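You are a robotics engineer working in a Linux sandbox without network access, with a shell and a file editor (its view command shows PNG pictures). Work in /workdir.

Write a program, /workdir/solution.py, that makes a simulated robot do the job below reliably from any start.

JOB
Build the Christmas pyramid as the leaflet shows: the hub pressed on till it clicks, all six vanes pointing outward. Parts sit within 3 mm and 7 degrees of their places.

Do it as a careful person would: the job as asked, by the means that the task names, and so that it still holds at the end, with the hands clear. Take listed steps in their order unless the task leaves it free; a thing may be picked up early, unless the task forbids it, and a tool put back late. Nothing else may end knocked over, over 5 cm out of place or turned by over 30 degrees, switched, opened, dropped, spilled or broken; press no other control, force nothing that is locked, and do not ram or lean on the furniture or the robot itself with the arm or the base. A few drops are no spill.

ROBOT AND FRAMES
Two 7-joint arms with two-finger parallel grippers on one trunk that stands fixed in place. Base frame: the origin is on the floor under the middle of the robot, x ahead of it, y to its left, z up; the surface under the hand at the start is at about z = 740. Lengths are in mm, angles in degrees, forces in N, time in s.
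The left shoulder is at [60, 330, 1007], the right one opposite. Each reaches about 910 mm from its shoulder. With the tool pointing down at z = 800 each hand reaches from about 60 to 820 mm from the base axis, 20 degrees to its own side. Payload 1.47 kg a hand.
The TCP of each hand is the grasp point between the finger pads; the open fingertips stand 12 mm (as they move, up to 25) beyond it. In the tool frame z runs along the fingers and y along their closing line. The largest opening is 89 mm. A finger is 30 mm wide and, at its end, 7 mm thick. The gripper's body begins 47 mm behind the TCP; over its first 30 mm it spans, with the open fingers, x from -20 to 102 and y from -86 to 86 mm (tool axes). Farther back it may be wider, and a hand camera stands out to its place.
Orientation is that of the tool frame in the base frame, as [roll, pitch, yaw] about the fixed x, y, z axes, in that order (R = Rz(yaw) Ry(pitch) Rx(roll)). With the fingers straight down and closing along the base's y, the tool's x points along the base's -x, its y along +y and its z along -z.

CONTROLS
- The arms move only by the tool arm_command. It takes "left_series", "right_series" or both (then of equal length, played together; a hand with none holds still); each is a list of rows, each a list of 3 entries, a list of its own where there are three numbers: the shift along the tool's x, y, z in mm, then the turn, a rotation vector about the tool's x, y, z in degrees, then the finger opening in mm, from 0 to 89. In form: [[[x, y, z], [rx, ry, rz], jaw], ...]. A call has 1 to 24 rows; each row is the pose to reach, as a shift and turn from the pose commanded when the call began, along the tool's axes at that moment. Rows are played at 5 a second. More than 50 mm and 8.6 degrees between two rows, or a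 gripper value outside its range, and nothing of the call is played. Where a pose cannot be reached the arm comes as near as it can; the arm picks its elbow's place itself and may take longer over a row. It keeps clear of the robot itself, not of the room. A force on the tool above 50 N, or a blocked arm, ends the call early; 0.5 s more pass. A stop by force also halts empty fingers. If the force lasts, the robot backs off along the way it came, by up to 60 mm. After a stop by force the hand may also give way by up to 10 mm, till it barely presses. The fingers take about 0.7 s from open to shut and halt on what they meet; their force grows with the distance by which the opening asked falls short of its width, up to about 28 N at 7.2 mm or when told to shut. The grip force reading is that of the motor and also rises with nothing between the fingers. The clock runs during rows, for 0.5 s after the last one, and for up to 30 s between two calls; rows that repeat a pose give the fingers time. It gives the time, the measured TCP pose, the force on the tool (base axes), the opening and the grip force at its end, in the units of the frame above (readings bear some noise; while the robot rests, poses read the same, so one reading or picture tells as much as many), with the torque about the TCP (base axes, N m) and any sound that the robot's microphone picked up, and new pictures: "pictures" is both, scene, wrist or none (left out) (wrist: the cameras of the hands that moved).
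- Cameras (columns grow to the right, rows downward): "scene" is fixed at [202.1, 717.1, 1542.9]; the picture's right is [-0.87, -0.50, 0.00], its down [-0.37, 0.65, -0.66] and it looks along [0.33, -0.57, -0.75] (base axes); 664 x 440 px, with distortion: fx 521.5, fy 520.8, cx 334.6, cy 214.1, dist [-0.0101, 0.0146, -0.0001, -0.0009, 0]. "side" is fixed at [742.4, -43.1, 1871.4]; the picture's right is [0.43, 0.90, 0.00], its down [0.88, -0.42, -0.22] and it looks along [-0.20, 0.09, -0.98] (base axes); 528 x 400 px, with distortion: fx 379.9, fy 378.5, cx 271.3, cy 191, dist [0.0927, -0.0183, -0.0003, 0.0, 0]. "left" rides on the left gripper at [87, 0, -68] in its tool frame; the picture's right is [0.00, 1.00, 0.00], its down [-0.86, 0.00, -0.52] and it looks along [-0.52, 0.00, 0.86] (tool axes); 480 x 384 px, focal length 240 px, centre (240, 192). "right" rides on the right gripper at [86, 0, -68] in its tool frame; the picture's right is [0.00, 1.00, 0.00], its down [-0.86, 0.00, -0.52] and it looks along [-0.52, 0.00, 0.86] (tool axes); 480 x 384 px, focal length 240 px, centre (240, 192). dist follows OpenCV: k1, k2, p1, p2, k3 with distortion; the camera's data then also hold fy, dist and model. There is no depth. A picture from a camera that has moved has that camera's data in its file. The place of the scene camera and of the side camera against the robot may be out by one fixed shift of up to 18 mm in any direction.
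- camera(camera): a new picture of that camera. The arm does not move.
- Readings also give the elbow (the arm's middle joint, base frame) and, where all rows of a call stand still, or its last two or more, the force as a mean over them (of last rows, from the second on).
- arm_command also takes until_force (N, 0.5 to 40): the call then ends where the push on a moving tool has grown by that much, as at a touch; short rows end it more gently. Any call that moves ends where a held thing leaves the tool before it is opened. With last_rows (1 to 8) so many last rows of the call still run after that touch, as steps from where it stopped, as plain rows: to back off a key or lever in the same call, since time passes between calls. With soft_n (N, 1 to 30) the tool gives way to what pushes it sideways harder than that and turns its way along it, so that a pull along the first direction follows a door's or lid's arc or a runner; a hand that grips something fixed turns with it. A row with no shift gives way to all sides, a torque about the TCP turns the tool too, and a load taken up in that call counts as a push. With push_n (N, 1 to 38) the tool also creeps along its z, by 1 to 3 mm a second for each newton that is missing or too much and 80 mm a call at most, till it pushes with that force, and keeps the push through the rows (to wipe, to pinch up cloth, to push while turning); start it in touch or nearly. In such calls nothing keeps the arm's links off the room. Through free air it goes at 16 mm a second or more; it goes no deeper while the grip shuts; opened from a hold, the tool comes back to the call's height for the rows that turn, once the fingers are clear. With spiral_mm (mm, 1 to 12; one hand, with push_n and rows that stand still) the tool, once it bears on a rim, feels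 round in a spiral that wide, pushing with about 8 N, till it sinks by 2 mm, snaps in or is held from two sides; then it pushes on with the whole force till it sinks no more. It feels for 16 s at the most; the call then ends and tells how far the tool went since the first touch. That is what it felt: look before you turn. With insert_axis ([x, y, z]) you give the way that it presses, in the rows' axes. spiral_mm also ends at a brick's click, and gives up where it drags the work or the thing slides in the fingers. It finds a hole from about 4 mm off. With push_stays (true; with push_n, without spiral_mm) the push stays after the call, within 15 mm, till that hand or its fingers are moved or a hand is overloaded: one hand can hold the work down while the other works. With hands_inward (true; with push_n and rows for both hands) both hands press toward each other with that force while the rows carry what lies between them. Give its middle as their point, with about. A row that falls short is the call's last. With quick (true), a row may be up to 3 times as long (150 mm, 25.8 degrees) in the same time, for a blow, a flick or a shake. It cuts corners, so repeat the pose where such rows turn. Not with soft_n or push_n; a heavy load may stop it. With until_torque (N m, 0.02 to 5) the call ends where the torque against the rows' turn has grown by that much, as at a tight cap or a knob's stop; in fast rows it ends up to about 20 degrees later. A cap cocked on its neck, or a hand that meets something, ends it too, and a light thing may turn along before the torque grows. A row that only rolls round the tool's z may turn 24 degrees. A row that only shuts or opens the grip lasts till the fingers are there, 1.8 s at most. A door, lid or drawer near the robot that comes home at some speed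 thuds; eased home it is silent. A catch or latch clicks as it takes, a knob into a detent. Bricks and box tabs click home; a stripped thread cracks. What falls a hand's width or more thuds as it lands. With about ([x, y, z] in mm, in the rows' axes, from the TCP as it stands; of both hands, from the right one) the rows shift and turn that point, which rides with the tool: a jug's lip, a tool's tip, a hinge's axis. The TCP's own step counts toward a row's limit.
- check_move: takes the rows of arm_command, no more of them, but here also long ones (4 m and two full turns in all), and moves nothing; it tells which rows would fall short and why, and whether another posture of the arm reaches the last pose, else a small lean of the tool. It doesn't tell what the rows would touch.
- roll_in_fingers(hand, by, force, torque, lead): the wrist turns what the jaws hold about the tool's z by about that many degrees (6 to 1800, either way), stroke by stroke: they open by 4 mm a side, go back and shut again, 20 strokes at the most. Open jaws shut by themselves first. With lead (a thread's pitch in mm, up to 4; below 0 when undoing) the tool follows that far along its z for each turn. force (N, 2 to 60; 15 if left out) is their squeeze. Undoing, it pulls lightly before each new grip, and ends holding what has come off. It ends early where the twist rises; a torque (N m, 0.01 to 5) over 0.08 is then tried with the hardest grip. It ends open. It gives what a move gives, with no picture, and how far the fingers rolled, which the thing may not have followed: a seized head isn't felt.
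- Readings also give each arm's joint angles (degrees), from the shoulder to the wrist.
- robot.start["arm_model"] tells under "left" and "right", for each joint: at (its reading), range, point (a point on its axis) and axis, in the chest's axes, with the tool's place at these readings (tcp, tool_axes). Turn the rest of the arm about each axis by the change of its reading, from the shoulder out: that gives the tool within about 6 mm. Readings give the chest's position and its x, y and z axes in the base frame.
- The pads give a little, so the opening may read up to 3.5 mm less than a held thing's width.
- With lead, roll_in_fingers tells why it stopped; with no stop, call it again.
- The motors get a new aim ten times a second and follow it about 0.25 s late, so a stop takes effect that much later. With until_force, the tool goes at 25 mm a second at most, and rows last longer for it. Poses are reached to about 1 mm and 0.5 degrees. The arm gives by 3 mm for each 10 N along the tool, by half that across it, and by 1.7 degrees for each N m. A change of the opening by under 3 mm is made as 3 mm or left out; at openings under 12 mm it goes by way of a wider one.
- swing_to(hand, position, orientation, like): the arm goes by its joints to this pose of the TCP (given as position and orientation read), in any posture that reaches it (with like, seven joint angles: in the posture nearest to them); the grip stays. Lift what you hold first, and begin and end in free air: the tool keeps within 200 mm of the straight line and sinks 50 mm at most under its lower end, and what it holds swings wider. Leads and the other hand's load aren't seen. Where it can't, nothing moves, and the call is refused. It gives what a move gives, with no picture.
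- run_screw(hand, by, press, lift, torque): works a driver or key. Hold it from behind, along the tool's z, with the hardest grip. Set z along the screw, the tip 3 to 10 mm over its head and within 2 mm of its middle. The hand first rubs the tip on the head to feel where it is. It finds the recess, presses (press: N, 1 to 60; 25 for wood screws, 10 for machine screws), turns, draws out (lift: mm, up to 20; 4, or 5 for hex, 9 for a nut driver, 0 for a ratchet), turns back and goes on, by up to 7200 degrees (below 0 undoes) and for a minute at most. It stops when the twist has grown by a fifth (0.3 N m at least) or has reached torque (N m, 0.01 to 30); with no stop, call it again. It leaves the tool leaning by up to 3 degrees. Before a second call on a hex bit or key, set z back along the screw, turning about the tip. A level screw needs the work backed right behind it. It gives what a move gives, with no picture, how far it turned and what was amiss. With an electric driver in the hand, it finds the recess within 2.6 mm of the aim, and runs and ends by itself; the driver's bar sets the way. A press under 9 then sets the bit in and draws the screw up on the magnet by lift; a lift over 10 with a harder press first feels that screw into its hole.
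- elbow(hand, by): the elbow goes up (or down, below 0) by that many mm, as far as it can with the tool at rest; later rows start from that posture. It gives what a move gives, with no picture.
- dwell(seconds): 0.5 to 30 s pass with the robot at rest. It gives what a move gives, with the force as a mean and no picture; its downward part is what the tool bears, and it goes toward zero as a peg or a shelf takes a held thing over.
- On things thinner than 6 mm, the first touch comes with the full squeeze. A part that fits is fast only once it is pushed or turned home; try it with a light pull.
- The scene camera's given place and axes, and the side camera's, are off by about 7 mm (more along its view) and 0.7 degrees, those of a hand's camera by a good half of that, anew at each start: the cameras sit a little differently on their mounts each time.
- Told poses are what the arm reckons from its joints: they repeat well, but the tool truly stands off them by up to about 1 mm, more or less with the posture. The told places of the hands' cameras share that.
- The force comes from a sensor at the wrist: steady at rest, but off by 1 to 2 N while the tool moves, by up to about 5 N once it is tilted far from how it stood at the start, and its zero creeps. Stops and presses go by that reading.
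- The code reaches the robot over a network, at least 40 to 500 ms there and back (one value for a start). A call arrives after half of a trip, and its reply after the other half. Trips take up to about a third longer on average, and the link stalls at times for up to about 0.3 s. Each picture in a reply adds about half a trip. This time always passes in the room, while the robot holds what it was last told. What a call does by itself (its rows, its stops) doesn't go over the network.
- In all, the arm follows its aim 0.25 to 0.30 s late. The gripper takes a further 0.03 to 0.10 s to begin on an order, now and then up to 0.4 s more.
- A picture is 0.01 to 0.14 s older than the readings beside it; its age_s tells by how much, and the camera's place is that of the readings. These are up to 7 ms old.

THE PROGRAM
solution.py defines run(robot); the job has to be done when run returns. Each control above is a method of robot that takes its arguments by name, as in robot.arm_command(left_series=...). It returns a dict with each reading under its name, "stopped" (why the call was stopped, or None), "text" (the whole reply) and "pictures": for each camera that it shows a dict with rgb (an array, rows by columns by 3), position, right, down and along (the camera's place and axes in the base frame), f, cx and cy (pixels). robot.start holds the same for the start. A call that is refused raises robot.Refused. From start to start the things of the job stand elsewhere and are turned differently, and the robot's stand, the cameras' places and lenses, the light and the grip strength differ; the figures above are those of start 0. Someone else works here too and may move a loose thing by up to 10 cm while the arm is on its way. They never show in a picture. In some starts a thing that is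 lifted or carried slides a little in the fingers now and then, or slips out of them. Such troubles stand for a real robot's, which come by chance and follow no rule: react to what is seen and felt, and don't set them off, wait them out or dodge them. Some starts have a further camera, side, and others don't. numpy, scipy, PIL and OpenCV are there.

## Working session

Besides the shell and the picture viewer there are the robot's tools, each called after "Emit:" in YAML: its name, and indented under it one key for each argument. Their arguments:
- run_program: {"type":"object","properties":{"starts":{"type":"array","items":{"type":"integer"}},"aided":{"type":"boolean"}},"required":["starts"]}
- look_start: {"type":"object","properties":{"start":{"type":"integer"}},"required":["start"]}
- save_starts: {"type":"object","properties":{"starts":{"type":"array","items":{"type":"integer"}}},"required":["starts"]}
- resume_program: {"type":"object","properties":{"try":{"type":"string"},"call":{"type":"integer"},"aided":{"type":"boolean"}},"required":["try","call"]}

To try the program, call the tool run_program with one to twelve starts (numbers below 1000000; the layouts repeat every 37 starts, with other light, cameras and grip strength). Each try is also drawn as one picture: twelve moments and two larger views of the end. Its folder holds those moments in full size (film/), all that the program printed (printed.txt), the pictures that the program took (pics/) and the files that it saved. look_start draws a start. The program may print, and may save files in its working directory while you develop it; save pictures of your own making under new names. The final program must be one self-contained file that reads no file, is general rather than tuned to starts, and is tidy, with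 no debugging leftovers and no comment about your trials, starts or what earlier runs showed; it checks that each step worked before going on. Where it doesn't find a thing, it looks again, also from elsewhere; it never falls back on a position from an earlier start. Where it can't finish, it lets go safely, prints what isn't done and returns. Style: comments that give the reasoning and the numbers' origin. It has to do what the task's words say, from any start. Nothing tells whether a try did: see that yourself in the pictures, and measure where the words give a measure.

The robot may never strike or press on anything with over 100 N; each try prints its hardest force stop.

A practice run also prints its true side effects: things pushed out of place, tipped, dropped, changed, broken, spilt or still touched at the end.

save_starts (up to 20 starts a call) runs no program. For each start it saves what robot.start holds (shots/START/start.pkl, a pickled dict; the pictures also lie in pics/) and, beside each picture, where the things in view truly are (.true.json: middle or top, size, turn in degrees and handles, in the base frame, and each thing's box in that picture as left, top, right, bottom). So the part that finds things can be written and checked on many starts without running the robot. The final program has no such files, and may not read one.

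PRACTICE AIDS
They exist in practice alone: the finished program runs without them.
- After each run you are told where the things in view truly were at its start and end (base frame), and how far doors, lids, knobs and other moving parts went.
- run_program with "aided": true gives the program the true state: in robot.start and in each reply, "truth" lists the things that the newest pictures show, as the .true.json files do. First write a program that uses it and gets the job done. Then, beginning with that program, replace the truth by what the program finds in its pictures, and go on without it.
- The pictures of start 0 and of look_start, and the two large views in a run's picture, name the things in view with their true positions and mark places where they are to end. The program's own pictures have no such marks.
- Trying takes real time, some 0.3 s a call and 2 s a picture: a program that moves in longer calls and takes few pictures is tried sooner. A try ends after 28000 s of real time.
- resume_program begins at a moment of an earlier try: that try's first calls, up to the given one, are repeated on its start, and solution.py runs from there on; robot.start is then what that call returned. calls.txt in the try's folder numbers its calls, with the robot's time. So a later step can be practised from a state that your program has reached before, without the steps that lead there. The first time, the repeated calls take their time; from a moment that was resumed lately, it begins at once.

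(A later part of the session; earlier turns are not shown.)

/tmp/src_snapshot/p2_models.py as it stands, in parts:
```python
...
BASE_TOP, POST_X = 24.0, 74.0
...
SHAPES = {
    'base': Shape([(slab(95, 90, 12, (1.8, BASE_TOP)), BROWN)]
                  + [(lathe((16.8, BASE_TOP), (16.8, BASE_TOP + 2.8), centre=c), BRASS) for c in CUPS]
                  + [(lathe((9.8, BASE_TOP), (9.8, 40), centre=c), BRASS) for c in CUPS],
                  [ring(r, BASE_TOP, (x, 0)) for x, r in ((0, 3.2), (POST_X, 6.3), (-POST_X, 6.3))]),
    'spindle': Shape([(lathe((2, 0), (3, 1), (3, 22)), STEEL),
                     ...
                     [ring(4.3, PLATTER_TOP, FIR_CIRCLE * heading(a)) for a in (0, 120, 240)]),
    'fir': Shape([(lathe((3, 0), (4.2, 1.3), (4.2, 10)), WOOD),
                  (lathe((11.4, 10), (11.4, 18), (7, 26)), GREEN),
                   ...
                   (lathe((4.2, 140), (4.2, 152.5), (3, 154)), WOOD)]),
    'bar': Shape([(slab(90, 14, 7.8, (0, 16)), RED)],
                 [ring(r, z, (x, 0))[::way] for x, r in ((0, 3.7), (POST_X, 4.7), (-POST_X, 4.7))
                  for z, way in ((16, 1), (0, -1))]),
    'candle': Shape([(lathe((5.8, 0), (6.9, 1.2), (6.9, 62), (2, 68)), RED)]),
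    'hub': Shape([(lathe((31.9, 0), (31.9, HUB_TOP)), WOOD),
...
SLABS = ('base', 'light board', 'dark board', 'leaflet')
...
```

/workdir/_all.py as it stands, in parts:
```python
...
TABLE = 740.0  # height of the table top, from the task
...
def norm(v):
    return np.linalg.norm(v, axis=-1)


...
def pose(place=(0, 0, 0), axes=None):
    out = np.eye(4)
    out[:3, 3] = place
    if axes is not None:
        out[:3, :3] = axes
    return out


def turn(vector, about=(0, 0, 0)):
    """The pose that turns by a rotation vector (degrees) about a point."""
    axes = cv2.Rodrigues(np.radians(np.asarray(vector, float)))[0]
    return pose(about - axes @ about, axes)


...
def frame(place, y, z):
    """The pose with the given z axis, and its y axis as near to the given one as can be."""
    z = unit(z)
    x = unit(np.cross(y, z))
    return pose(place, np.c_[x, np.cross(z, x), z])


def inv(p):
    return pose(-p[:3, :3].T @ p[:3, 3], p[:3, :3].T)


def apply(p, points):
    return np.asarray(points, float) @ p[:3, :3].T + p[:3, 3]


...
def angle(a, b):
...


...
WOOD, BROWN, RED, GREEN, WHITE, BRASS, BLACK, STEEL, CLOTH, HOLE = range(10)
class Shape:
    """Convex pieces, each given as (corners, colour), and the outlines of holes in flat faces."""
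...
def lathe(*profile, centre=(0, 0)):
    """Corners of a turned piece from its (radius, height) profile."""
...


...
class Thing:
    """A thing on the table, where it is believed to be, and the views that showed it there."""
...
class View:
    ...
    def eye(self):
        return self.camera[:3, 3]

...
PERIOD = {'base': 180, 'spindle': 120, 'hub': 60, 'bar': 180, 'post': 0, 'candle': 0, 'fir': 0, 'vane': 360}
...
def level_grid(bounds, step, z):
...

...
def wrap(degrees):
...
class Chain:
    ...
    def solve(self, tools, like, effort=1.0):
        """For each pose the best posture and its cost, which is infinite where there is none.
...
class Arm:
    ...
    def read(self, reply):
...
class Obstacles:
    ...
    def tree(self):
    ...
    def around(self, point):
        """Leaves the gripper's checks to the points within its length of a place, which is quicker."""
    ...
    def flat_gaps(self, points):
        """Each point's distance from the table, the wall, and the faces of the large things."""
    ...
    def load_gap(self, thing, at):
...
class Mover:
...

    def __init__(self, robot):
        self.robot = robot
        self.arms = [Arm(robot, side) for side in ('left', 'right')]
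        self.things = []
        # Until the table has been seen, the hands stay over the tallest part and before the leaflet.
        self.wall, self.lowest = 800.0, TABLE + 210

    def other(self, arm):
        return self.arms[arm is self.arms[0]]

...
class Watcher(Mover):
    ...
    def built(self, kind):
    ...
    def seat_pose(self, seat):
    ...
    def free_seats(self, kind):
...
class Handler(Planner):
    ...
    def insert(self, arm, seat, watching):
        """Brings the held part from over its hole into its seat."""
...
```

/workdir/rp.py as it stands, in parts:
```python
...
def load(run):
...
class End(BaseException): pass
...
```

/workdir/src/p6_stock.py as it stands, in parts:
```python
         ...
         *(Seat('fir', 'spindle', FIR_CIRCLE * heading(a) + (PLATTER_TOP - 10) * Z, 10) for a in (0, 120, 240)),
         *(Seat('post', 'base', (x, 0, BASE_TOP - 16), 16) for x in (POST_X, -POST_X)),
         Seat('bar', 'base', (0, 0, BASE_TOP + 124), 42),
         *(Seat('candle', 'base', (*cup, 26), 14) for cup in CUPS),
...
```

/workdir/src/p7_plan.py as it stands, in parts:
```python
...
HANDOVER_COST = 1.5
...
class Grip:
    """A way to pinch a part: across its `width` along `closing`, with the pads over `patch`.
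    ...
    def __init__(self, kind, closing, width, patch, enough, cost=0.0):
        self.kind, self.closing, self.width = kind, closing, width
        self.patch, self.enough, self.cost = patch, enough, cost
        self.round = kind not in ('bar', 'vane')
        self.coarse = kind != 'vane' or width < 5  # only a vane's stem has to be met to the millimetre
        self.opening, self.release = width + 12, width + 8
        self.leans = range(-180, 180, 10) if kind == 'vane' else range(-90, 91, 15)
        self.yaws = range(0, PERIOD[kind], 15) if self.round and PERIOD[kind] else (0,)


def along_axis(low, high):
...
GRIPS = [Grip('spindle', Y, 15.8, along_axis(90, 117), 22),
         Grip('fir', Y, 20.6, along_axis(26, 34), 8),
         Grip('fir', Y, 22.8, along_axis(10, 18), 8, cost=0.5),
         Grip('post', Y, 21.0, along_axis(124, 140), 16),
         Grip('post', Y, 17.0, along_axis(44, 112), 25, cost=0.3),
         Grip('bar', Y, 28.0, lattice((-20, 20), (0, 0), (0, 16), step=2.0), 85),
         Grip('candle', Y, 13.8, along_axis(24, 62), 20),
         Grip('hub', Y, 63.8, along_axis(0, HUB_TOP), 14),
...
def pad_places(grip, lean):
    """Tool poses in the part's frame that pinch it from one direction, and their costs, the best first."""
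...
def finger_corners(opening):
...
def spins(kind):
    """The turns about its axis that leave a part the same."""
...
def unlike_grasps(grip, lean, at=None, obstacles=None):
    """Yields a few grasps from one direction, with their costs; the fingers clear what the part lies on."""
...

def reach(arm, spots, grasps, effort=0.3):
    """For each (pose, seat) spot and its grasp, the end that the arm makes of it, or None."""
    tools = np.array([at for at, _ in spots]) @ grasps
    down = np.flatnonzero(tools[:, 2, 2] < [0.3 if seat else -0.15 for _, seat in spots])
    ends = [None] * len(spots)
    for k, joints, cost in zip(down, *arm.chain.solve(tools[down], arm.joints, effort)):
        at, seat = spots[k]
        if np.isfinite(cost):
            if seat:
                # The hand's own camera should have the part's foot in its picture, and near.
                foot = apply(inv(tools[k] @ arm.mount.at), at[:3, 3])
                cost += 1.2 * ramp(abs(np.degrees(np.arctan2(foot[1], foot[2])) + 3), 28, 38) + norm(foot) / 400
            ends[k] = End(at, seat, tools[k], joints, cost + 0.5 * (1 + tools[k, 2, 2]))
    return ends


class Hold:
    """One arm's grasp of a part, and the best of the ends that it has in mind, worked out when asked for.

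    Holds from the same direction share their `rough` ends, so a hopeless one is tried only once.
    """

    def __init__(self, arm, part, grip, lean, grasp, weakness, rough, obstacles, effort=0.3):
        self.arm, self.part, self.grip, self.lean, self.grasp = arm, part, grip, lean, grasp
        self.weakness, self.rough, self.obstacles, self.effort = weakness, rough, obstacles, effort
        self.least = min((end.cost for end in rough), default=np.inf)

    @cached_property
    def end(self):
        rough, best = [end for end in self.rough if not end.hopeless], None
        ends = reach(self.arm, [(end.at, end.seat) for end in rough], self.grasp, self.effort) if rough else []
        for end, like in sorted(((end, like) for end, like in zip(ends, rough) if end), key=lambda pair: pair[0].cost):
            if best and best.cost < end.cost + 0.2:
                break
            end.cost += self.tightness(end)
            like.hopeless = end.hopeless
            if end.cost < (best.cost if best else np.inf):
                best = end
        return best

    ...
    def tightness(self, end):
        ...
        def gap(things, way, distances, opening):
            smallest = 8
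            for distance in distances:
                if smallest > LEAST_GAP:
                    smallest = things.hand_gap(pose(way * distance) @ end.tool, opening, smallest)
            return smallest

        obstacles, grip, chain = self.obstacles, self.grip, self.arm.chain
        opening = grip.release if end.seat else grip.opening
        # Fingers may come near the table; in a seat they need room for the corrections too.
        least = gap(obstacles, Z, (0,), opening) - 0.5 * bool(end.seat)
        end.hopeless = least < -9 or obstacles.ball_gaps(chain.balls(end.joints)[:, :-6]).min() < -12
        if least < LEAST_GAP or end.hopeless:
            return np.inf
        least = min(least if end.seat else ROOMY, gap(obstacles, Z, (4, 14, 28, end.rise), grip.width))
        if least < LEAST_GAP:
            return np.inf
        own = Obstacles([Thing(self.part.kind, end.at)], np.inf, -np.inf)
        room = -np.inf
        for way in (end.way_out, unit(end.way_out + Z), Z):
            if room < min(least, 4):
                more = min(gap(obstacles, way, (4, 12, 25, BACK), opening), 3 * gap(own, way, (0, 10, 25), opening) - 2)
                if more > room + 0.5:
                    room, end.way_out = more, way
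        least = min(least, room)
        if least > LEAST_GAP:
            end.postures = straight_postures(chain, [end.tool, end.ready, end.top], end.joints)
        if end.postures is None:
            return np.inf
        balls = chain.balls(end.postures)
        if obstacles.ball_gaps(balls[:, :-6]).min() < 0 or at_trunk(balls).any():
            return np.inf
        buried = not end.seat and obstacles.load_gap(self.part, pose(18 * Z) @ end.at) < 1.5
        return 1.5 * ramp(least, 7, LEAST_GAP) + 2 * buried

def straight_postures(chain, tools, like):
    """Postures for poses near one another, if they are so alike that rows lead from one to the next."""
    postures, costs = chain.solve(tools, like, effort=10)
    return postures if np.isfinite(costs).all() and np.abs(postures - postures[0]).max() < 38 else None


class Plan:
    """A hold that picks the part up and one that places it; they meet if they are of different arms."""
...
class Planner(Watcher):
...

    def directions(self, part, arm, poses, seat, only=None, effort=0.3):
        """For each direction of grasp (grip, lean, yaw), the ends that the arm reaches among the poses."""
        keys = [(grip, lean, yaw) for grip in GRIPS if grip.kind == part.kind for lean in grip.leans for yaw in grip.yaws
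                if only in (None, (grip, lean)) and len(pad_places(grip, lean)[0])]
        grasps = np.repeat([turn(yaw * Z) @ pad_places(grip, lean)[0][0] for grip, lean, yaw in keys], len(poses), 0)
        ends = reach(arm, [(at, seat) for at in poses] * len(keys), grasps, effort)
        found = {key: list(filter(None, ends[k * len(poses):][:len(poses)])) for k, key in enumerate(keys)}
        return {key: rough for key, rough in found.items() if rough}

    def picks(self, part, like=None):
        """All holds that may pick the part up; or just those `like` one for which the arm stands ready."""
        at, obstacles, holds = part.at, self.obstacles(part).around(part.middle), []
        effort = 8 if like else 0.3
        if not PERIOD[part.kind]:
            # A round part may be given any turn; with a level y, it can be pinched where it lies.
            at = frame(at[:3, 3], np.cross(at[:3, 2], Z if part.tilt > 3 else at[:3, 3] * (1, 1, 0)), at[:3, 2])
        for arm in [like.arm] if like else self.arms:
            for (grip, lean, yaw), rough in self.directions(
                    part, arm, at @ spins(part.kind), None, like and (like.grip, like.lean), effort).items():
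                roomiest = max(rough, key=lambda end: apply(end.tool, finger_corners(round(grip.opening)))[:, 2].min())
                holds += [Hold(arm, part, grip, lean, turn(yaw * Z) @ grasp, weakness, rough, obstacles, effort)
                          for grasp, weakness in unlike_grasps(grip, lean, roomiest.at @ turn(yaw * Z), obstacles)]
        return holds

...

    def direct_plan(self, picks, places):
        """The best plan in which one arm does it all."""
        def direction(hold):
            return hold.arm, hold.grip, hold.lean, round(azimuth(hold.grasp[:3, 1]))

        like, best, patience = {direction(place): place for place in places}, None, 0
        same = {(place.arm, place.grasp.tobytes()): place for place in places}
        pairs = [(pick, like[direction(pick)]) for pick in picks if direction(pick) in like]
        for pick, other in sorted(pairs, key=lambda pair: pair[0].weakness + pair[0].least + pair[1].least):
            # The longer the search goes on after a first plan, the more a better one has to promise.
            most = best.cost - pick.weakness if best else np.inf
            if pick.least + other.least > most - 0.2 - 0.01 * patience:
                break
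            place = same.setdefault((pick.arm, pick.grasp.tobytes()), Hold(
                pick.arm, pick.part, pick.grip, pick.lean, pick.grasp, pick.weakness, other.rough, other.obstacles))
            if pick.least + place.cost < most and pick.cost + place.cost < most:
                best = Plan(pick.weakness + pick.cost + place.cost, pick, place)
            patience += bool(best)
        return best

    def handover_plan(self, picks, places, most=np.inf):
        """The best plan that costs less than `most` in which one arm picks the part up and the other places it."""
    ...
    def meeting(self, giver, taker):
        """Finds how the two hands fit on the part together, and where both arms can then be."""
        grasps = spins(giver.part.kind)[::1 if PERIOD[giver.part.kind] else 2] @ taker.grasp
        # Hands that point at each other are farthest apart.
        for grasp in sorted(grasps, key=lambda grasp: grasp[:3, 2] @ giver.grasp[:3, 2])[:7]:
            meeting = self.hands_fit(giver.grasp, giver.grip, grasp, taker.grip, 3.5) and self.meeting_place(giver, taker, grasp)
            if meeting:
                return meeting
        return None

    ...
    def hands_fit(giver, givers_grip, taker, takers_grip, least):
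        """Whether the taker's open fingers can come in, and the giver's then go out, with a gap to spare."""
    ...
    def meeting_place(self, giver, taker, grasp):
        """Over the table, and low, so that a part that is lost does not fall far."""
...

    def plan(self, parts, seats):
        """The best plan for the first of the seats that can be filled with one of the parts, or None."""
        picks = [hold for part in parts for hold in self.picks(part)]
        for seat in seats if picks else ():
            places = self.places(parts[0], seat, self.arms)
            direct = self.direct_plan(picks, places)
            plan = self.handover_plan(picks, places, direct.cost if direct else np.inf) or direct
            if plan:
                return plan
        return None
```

View /workdir/v/a.png

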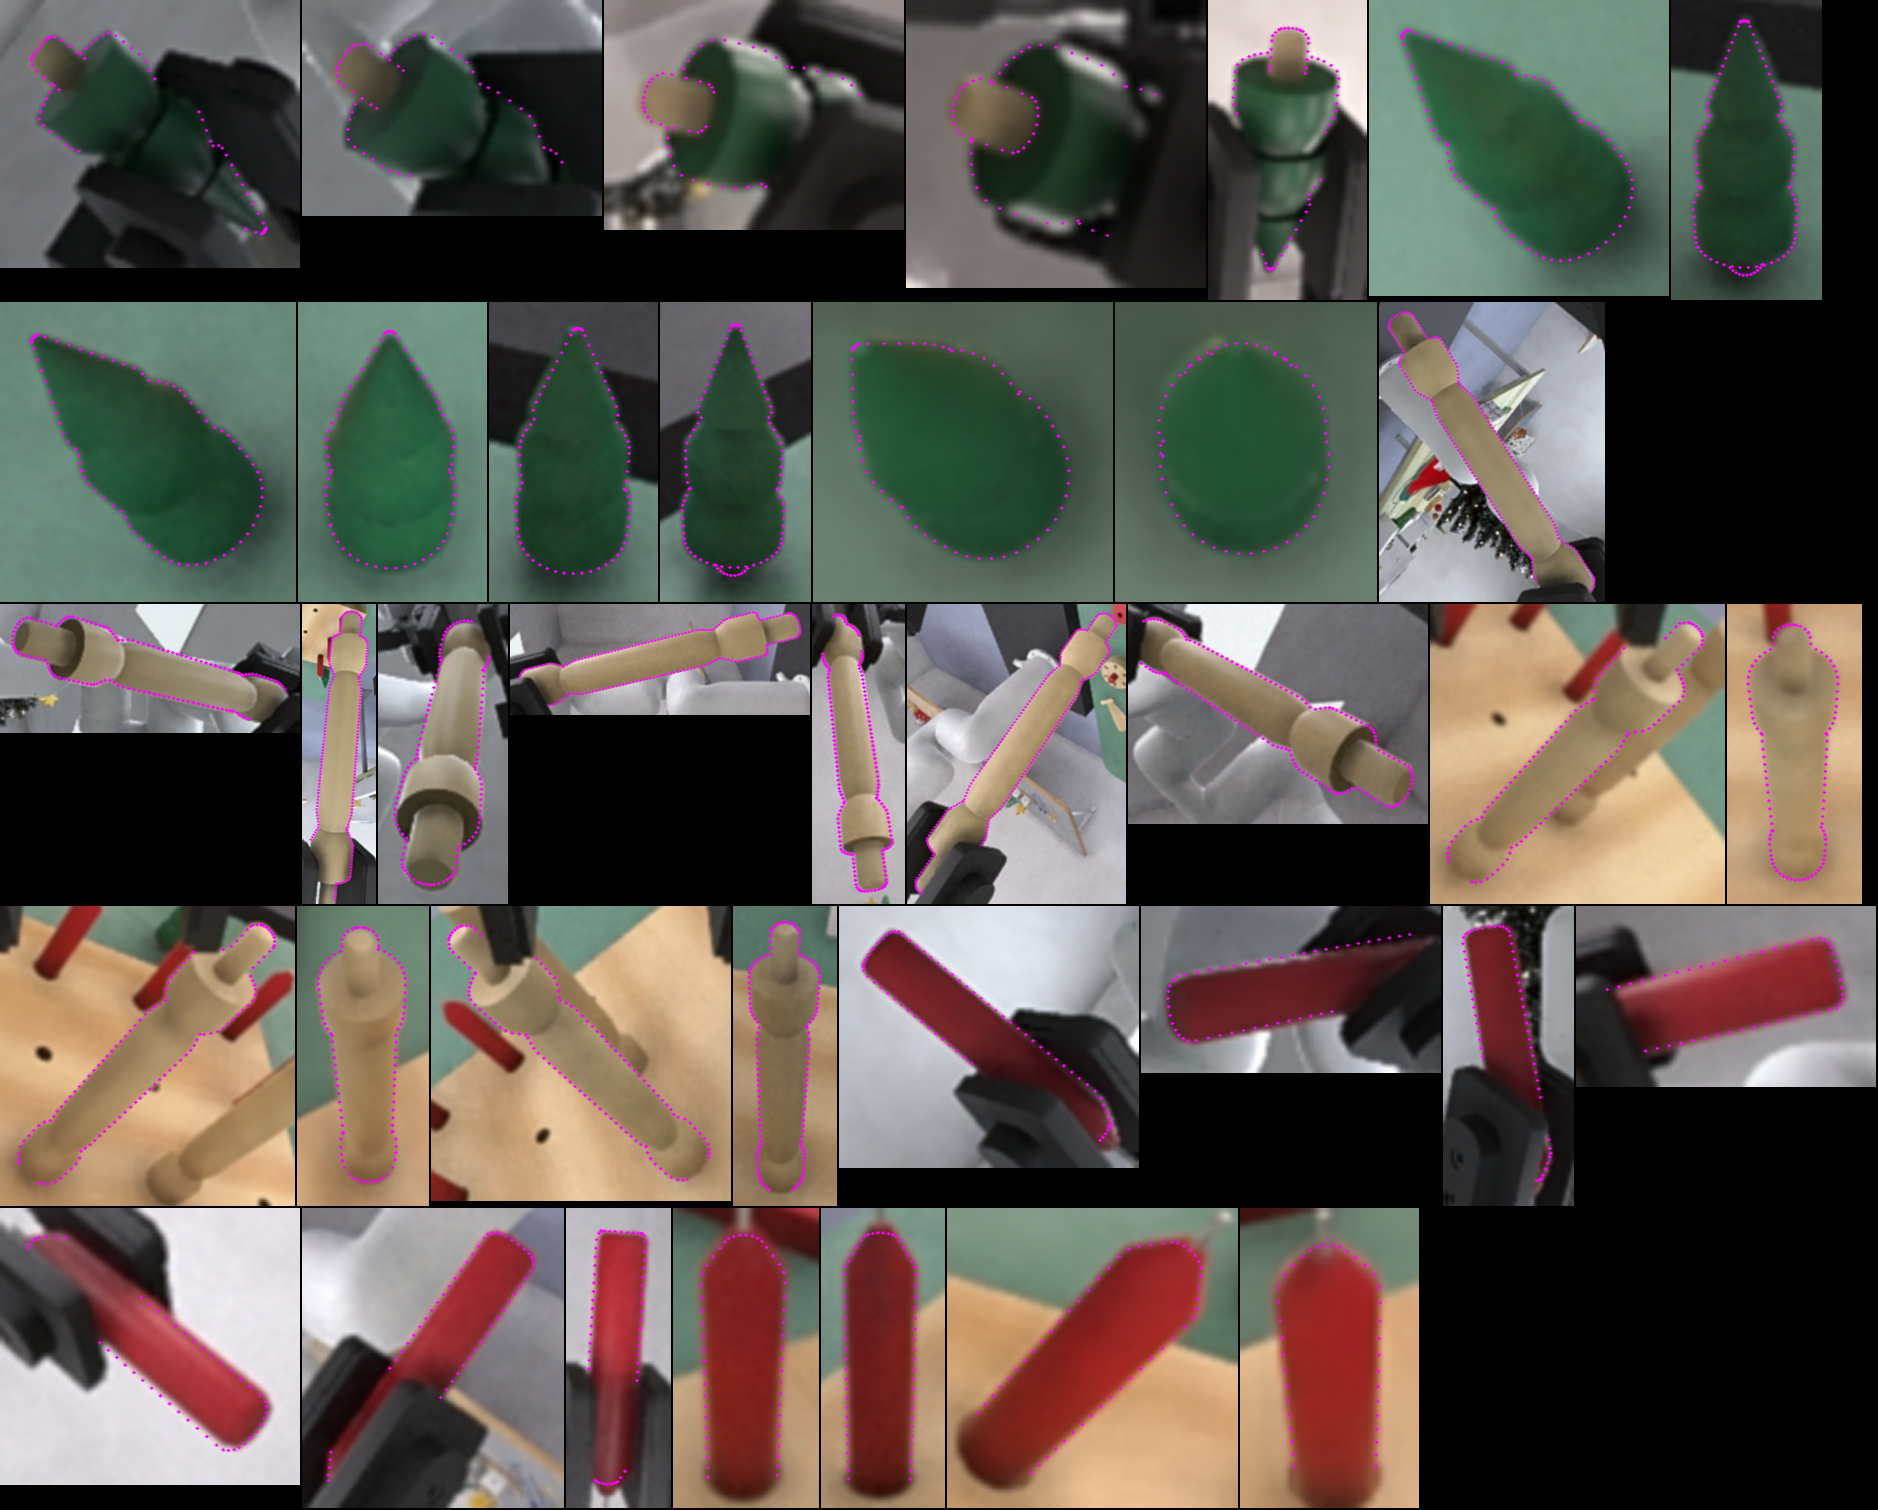

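```bash
cd /workdir; python - <<'E'
def sub(f,*pairs):
    s=open(f).read()
    for a,b in pairs:
        assert s.count(a)==1,(f,a,s.count(a))
        s=s.replace(a,b)
    open(f,'w').write(s)
open('ed.py','w').write('''def sub(f,*pairs):
    f='/workdir/src/'+f if '/' not in f else f
    s=open(f).read()
    for a,b in pairs:
        assert s.count(a)==1,(f,a,s.count(a))
        s=s.replace(a,b)
    open(f,'w').write(s)
def span(f,a,b,new):
    """replaces from the start of a to the start of b (or the end)"""
    f='/workdir/src/'+f;s=open(f).read();assert s.count(a)==1,(a,s.count(a));i=s.index(a);j=s.index(b,i+1) if b else len(s)
    open(f,'w').write(s[:i]+new+s[j:])
''')
import sys;sys.path.insert(0,'.')
from ed import *
span('p2_models.py',"    'fir': Shape(","    'bar': Shape(","""    'fir': Shape([(lathe((2.8, 0.2), (3.9, 1.5), (3.9, 9.8)), WOOD),
                  (lathe((11.3, 9.8), (11.4, 17.8), (8.4, 25.3)), GREEN),
                  (lathe((10.3, 25.3), (10.3, 33.3), (5.8, 41.8)), GREEN),
                  (lathe((7.8, 41.8), (0.8, 60)), GREEN)]),
    'post': Shape([(lathe((4.8, 0), (6, 1.5), (6, 17.1)), WOOD),
                   (lathe((10.6, 17.1), (10.6, 31), (7, 38)), WOOD),
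                   (lathe((7, 38), (8.9, 45), (8.9, 110.6), (7, 117.6)), WOOD),
                   (lathe((7, 117.6), (10.6, 124.5), (10.6, 137.8)), WOOD),
                   (lathe((4, 137.8), (4, 153), (2.8, 154.4)), WOOD)]),
""")
sub('p2_models.py',("lathe((5.8, 0), (6.9, 1.2), (6.9, 62), (2, 68))","lathe((5.7, 0.3), (6.75, 1.5), (6.75, 63.2), (1.6, 72))"))
sub('p6_stock.py',("(x, 0, BASE_TOP - 16), 16)","(x, 0, BASE_TOP - 17), 17)"),("(0, 0, BASE_TOP + 124), 42)","(0, 0, BASE_TOP + 121), 47)"))
sub('p7_plan.py',("along_axis(26, 34), 8)","along_axis(25, 33), 8)"),("Grip('post', Y, 21.0, along_axis(124, 140), 16)","Grip('post', Y, 21.2, along_axis(124, 138), 14)"),
 ("Grip('post', Y, 17.0, along_axis(44, 112), 25","Grip('post', Y, 17.8, along_axis(45, 110), 25"),("Grip('candle', Y, 13.8, along_axis(24, 62), 20)","Grip('candle', Y, 13.5, along_axis(20, 63), 20)"),
 ("self.opening, self.release = width + 12, width + 8","self.opening, self.release = width + 12, max(width + 8, 12.5)  # under 12 mm the jaws overshoot"))
E
grep -n "pinch" runs/011*/log.txt runs/009*/log.txt | cut -d: -f3; python - <<'E'
import pickle
f=open('/workdir/runs/011_start2/rec.pkl','rb')
for i in range(47):
    x=pickle.load(f)
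    if i in(44,45): print(x[0],[k for k in x[2]],x[2]['text'][:200],'...',x[2]['text'][-300:])
E
```

```text
45 pinch width 20.7 of 20.6 [-0.4 0.2 0.2]
87 pinch width 14.1 of 13.8 [ 0. -0.4 0. ]
139 pinch width 20.7 of 21.0 [-0. -0.2 0.1]
185 pinch width 64.0 of 63.8 [0.2 0.2 0.4]
45 pinch width 20.8 of 20.6 [0.2 0.2 0.1]
93 pinch width 14.0 of 13.8 [-0.7 -0.4 0.3]
137 pinch width 20.8 of 21.0 [-0.1 -0.1 0.2]
189 pinch width 62.1 of 63.8 [0.1 1. 0. ]
44 pinch width 16.0 of 15.8 [ 0.2 -0.2 -0.3]
79 pinch width 20.7 of 20.6 [-0. -0.1 -0.2]
46 pinch width 15.9 of 15.8 [ 0. -0. 0.1]
82 pinch width 20.5 of 20.6 [-0. 0.2 0.1]
131 pinch width 20.8 of 20.6 [-0.1 -0.1 0.2]
164 pinch width 20.8 of 20.6 [-0.3 1. 0.1]
204 pinch width 20.8 of 21.0 [0.4 0.5 0.2]
arm_command ['stopped', 'text', 't', 'left_position', 'left_orientation', 'left_force', 'left_moment', 'left_width', 'left_grasp_force', 'left_joint angles', 'left_elbow', 'right_position', 'right_orientation', 'right_force', 'right_moment', 'right_width', 'right_grasp_force', 'right_joint angles', 'right_elbow', "left joints allow a turn about the tool's z of", 'chest position', 'chest axes', 'pictures'] t: 73.1
left_position: [346.1, 374.7, 789.8]
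left_orientation: [-178.7, 29.9, 17.7]
left_force: [-0.4, 0.2, 0.0]
left_moment: [-0.03, -0.04, 0.03]
left_width: 32.5
left_grasp_force: 0.1
left_joint ang ... idth: 88.7
right_grasp_force: 0.0
right_joint angles: [-39.6, 10.1, 11.7, 99.3, 24.3, 79.6, -125.4]
right_elbow: [145.0, -386.9, 1286.2]
left joints allow a turn about the tool's z of: [180.0, -170.0]
chest position: [0.0, -0.0, 1007.1]
chest axes: [[1.0, 0.0, 0.0], [0.0, 1.0, 0.0], [0.0, 0.0, 1.0]]
arm_command ['stopped', 'text', 't', 'left_position', 'left_orientation', 'left_force', 'left_mean force', 'left_moment', 'left_width', 'left_grasp_force', 'left_joint angles', 'left_elbow', 'right_position', 'right_orientation', 'right_force', 'right_mean force', 'right_moment', 'right_width', 'right_grasp_force', 'right_joint angles', 'right_elbow', "left joints allow a turn about the tool's z of", 'chest position', 'chest axes', 'pictures'] t: 74.4
left_position: [346.1, 374.7, 789.8]
left_orientation: [-178.7, 29.9, 17.7]
left_force: [-0.4, 0.1, 0.2]
left_mean force: [-0.41, 0.22, 0.17]
left_moment: [-0.01, -0.04, 0.01]
left_width: 20.7 ... idth: 88.7
right_grasp_force: 0.1
right_joint angles: [-39.6, 10.1, 11.7, 99.3, 24.3, 79.6, -125.4]
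right_elbow: [145.0, -386.9, 1286.2]
left joints allow a turn about the tool's z of: [180.0, -170.0]
chest position: [0.0, -0.0, 1007.1]
chest axes: [[1.0, 0.0, 0.0], [0.0, 1.0, 0.0], [0.0, 0.0, 1.0]]
```

```bash
cd /workdir; python - <<'E'
import sys;sys.path.insert(0,'.')
from ed import *
sub('p7_plan.py',("Grip('post', Y, 21.2,","Grip('post', Y, 21.0,"),("Grip('candle', Y, 13.5,","Grip('candle', Y, 13.8,"))
sub('p2_models.py',("(6.75, 1.5), (6.75, 63.2)","(6.8, 1.5), (6.8, 63.2)"))
# ---- planner: present holds, margins, failures
sub('p7_plan.py',
("""    Holds from the same direction share their `rough` ends, so a hopeless one is tried only once.
    \"\"\"
""","""    Holds from the same direction share their `rough` ends, so a hopeless one is tried only once.
    \"\"\"

    spare = 0.5  # a plan leaves this much more room in a seat, since no grasp comes out quite as planned
"""),
("""        # Fingers may come near the table; in a seat they need room for the corrections too.
        least = gap(obstacles, Z, (0,), opening) - 0.5 * bool(end.seat)
""","""        spare = self.spare if end.seat else min(self.spare, 0)
        least = gap(obstacles, Z, (0,), opening) - spare
"""),
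("gap(obstacles, Z, (4, 14, 28, end.rise), grip.width))","gap(obstacles, Z, (4, 14, 28, end.rise), grip.width) - spare)"),
("        least = min(least, room)\n","        least = min(least, room - min(spare, 0))\n"),
("""def straight_postures(""",'''class Taken(Hold):
    """The grasp that an arm has of its part, with the ends at (pose, seat) spots in mind."""

    spare = -0.7

    def __init__(self, arm, spots=(), obstacles=None):
        rough = list(filter(None, reach(arm, spots, inv(arm.in_hand)))) if spots else []
        super().__init__(arm, arm.held, arm.grip, None, inv(arm.in_hand), 0.0, rough, obstacles)
        if not spots:
            self.least, self.end = 0.0, End(arm.held.at, None, arm.at, arm.joints, 0.0)


def straight_postures('''),
("""    def directions(self, part, arm, poses, seat, only=None, effort=0.3):""","""    def __init__(self, robot):
        super().__init__(robot)
        self.failed = []  # the holds with which the present step has gone wrong

    def grudge(self, arm, grip, lean):
        \"\"\"The extra cost of a way that has failed before, so that the next try is another.\"\"\"
        return sum(0.7 for hold in self.failed if (hold.arm, hold.grip) == (arm, grip) and abs(wrap(hold.lean - lean)) < 25)

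    def directions(self, part, arm, poses, seat):"""),
("if only in (None, (grip, lean)) and len(pad_places(grip, lean)[0])]","if len(pad_places(grip, lean)[0])]"),
("* len(keys), grasps, effort)","* len(keys), grasps)"),
("def reach(arm, spots, grasps, effort=0.3):","def reach(arm, spots, grasps):"),
("arm.chain.solve(tools[down], arm.joints, effort)","arm.chain.solve(tools[down], arm.joints, effort=0.3)"),
("rough, obstacles, effort=0.3):","rough, obstacles):"),
("self.weakness, self.rough, self.obstacles, self.effort = weakness, rough, obstacles, effort","self.weakness, self.rough, self.obstacles = weakness, rough, obstacles"),
("self.grasp, self.effort) if rough","self.grasp) if rough"),
("self.hands_fit(giver.grasp, giver.grip, grasp, taker.grip, 3.5) and self.meeting_place(giver, taker, grasp)",
 "(self.hands_fit(giver.grasp, giver.grip, grasp, taker.grip, 3.2 + giver.spare)\n                       and self.meeting_place(giver, taker, grasp))"),
)
span('p7_plan.py',"    def picks(self","    def direct_plan",'''    def picks(self, part):
        """All holds that may pick the part up."""
        at, obstacles, holds = part.at, self.obstacles(part).around(part.middle), []
        if not PERIOD[part.kind]:
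            # A round part may be given any turn; with a level y, it can be pinched where it lies.
            at = frame(at[:3, 3], np.cross(at[:3, 2], Z if part.tilt > 3 else at[:3, 3] * (1, 1, 0)), at[:3, 2])
        for arm in self.arms:
            for (grip, lean, yaw), rough in self.directions(part, arm, at @ spins(part.kind), None).items():
                roomiest = max(rough, key=lambda end: apply(end.tool, finger_corners(round(grip.opening)))[:, 2].min())
                holds += [Hold(arm, part, grip, lean, turn(yaw * Z) @ grasp, weakness + self.grudge(arm, grip, lean), rough, obstacles)
                          for grasp, weakness in unlike_grasps(grip, lean, roomiest.at @ turn(yaw * Z), obstacles)]
        return holds

    def places(self, part, seat, arms):
        """All holds that may put such a part into the seat."""
        at = self.seat_pose(seat)
        obstacles = self.obstacles(part).around(at[:3, 3])
        return [Hold(arm, part, grip, lean, turn(yaw * Z) @ grasp, weakness + self.grudge(arm, grip, lean), rough, obstacles)
                for arm in arms for (grip, lean, yaw), rough in self.directions(part, arm, at @ spins(part.kind), seat).items()
                for grasp, weakness in unlike_grasps(grip, lean)]

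''')
span('p7_plan.py',"    def plan(self",None,'''    def open_seats(self, kind):
        """The far seats come first, so that the hands need not reach over what they have built."""
        return sorted(self.free_seats(kind), key=lambda seat: -self.seat_pose(seat)[0, 3])

    def plan(self, picks, kind):
        """The best plan for the first seat that one of the picks can fill, or None."""
        for seat in self.open_seats(kind) if picks else ():
            places = self.places(picks[0].part, seat, self.arms)
            direct = self.direct_plan(picks, places)
            plan = self.handover_plan(picks, places, direct.cost if direct else np.inf) or direct
            if plan:
                return plan
        return None

    def plan_from_hand(self, arm):
        """The same for a part that is in the fingers already."""
        part, taken = arm.held, Taken(arm)
        for seat in self.open_seats(part.kind):
            at = self.seat_pose(seat)
            direct = Taken(arm, [(spun, seat) for spun in at @ spins(part.kind)], self.obstacles().around(at[:3, 3]))
            if direct.cost > HANDOVER_COST + 1.5:
                plan = self.handover_plan([taken], self.places(part, seat, [self.other(arm)]), direct.cost)
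                if plan:
                    return plan
            if direct.end:
                return Plan(direct.cost, taken, direct)
        return None

    def resting_place(self, arm):
        """A hold that puts the held part down on a free piece of table, if possible one from which there is a plan."""
        part, obstacles, found = arm.held, self.obstacles(), []
        spots = level_grid(self.table + [[70, 250], [-150, -250]], 35, TABLE + 25).reshape(-1, 3)
        room = np.minimum(obstacles.tree.query(spots)[0], 90) * (obstacles.flat_gaps(spots) > 5)
        worth = room / 30 - np.abs(spots[:, 1]) / 150 - np.abs(spots[:, 0] - 430) / 200
        for _ in range(8):
            spot = spots[worth.argmax()]
            worth[norm(spots - spot) < 60] = -np.inf
            for rest in rests(part):
                poses = [pose(spot + 2 * Z - 25 * Z) @ turn(yaw * Z) @ rest for yaw in range(0, 360, 30)]
                hold = Taken(arm, [(at, None) for at in poses if obstacles.load_gap(part, pose(20 * Z) @ at) > 12], obstacles.around(spot))
                if hold.rough and hold.end:
                    if self.plan(self.picks(Thing(part.kind, pose(-2 * Z) @ hold.end.at)), part.kind):
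                        return hold
                    found.append(hold)
        return found[0] if found else None


def rests(part):
    """Poses in which a part rests on a level top, with its middle over the origin. Round parts had best stand."""
    tilts = [turn(90 * X)] if part.kind == 'post' else []
    if part.kind == 'vane':
        tilts = [turn(way * 86 * X) @ turn(way * 8 * Z) for way in (1, -1)]
    else:
        tilts.insert(0, np.eye(4))
    return [pose(-apply(tilt, part.shape.middle) * (1, 1, 0) - apply(tilt, part.shape.points)[:, 2].min() * Z) @ tilt for tilt in tilts]
''')
E
cat > /tmp/c.py <<'E'
import sys;sys.path.insert(0,'/workdir')
from rp import *
import collections
D=collections.defaultdict(list)
for f in glob.glob('worlds/*.pkl'):
    for k,a in pickle.load(open(f,'rb'))['things']:
        if k in SLABS: continue
        low=apply(a,SHAPES[k].points)[:,2].min()
        if angle(a[:3,2],Z)>8: D[k].append(np.r_[a[2,:3],low])
        else: D[k+'U'].append(np.r_[a[2,:3],low])
for k,v in D.items():
    v=np.array(v)
    if k=='vane':
        for s in(1,-1): w=v[(v[:,1]*s>0)];print(k,s,len(w),np.median(w,0),w.std(0))
    elif k[-1]=='U': print(k,len(v),np.percentile(v[:,3],[0,25,50,75,100]))
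    else: print(k,v[:,2:].T)
E
python /tmp/c.py
```

```text
spindleU 23 [739.46 740.75 741.09 741.45 746.49]
hubU 24 [738.18 739.45 739.67 740.23 740.99]
barU 24 [737.6  738.96 739.4  740.01 740.82]
postU 47 [743.58 744.11 744.6  745.02 745.41]
candleU 96 [742.68 745.51 746.26 746.84 748.41]
firU 64 [737.85 739.04 739.64 740.24 741.99]
vaneU 22 [743.56 744.36 744.95 745.27 746.34]
vane 1 3 [  0.12   0.99  -0.08 740.23] [0.16 0.41 0.5  0.34]
vane -1 119 [  0.12  -0.99   0.08 740.14] [0.09 0.13 0.27 0.98]
fir [[ -0.08  -0.06  -0.09  -0.08  -0.08  -0.08  -0.07]
 [738.48 739.89 740.84 740.99 738.72 739.44 739.51]]
```

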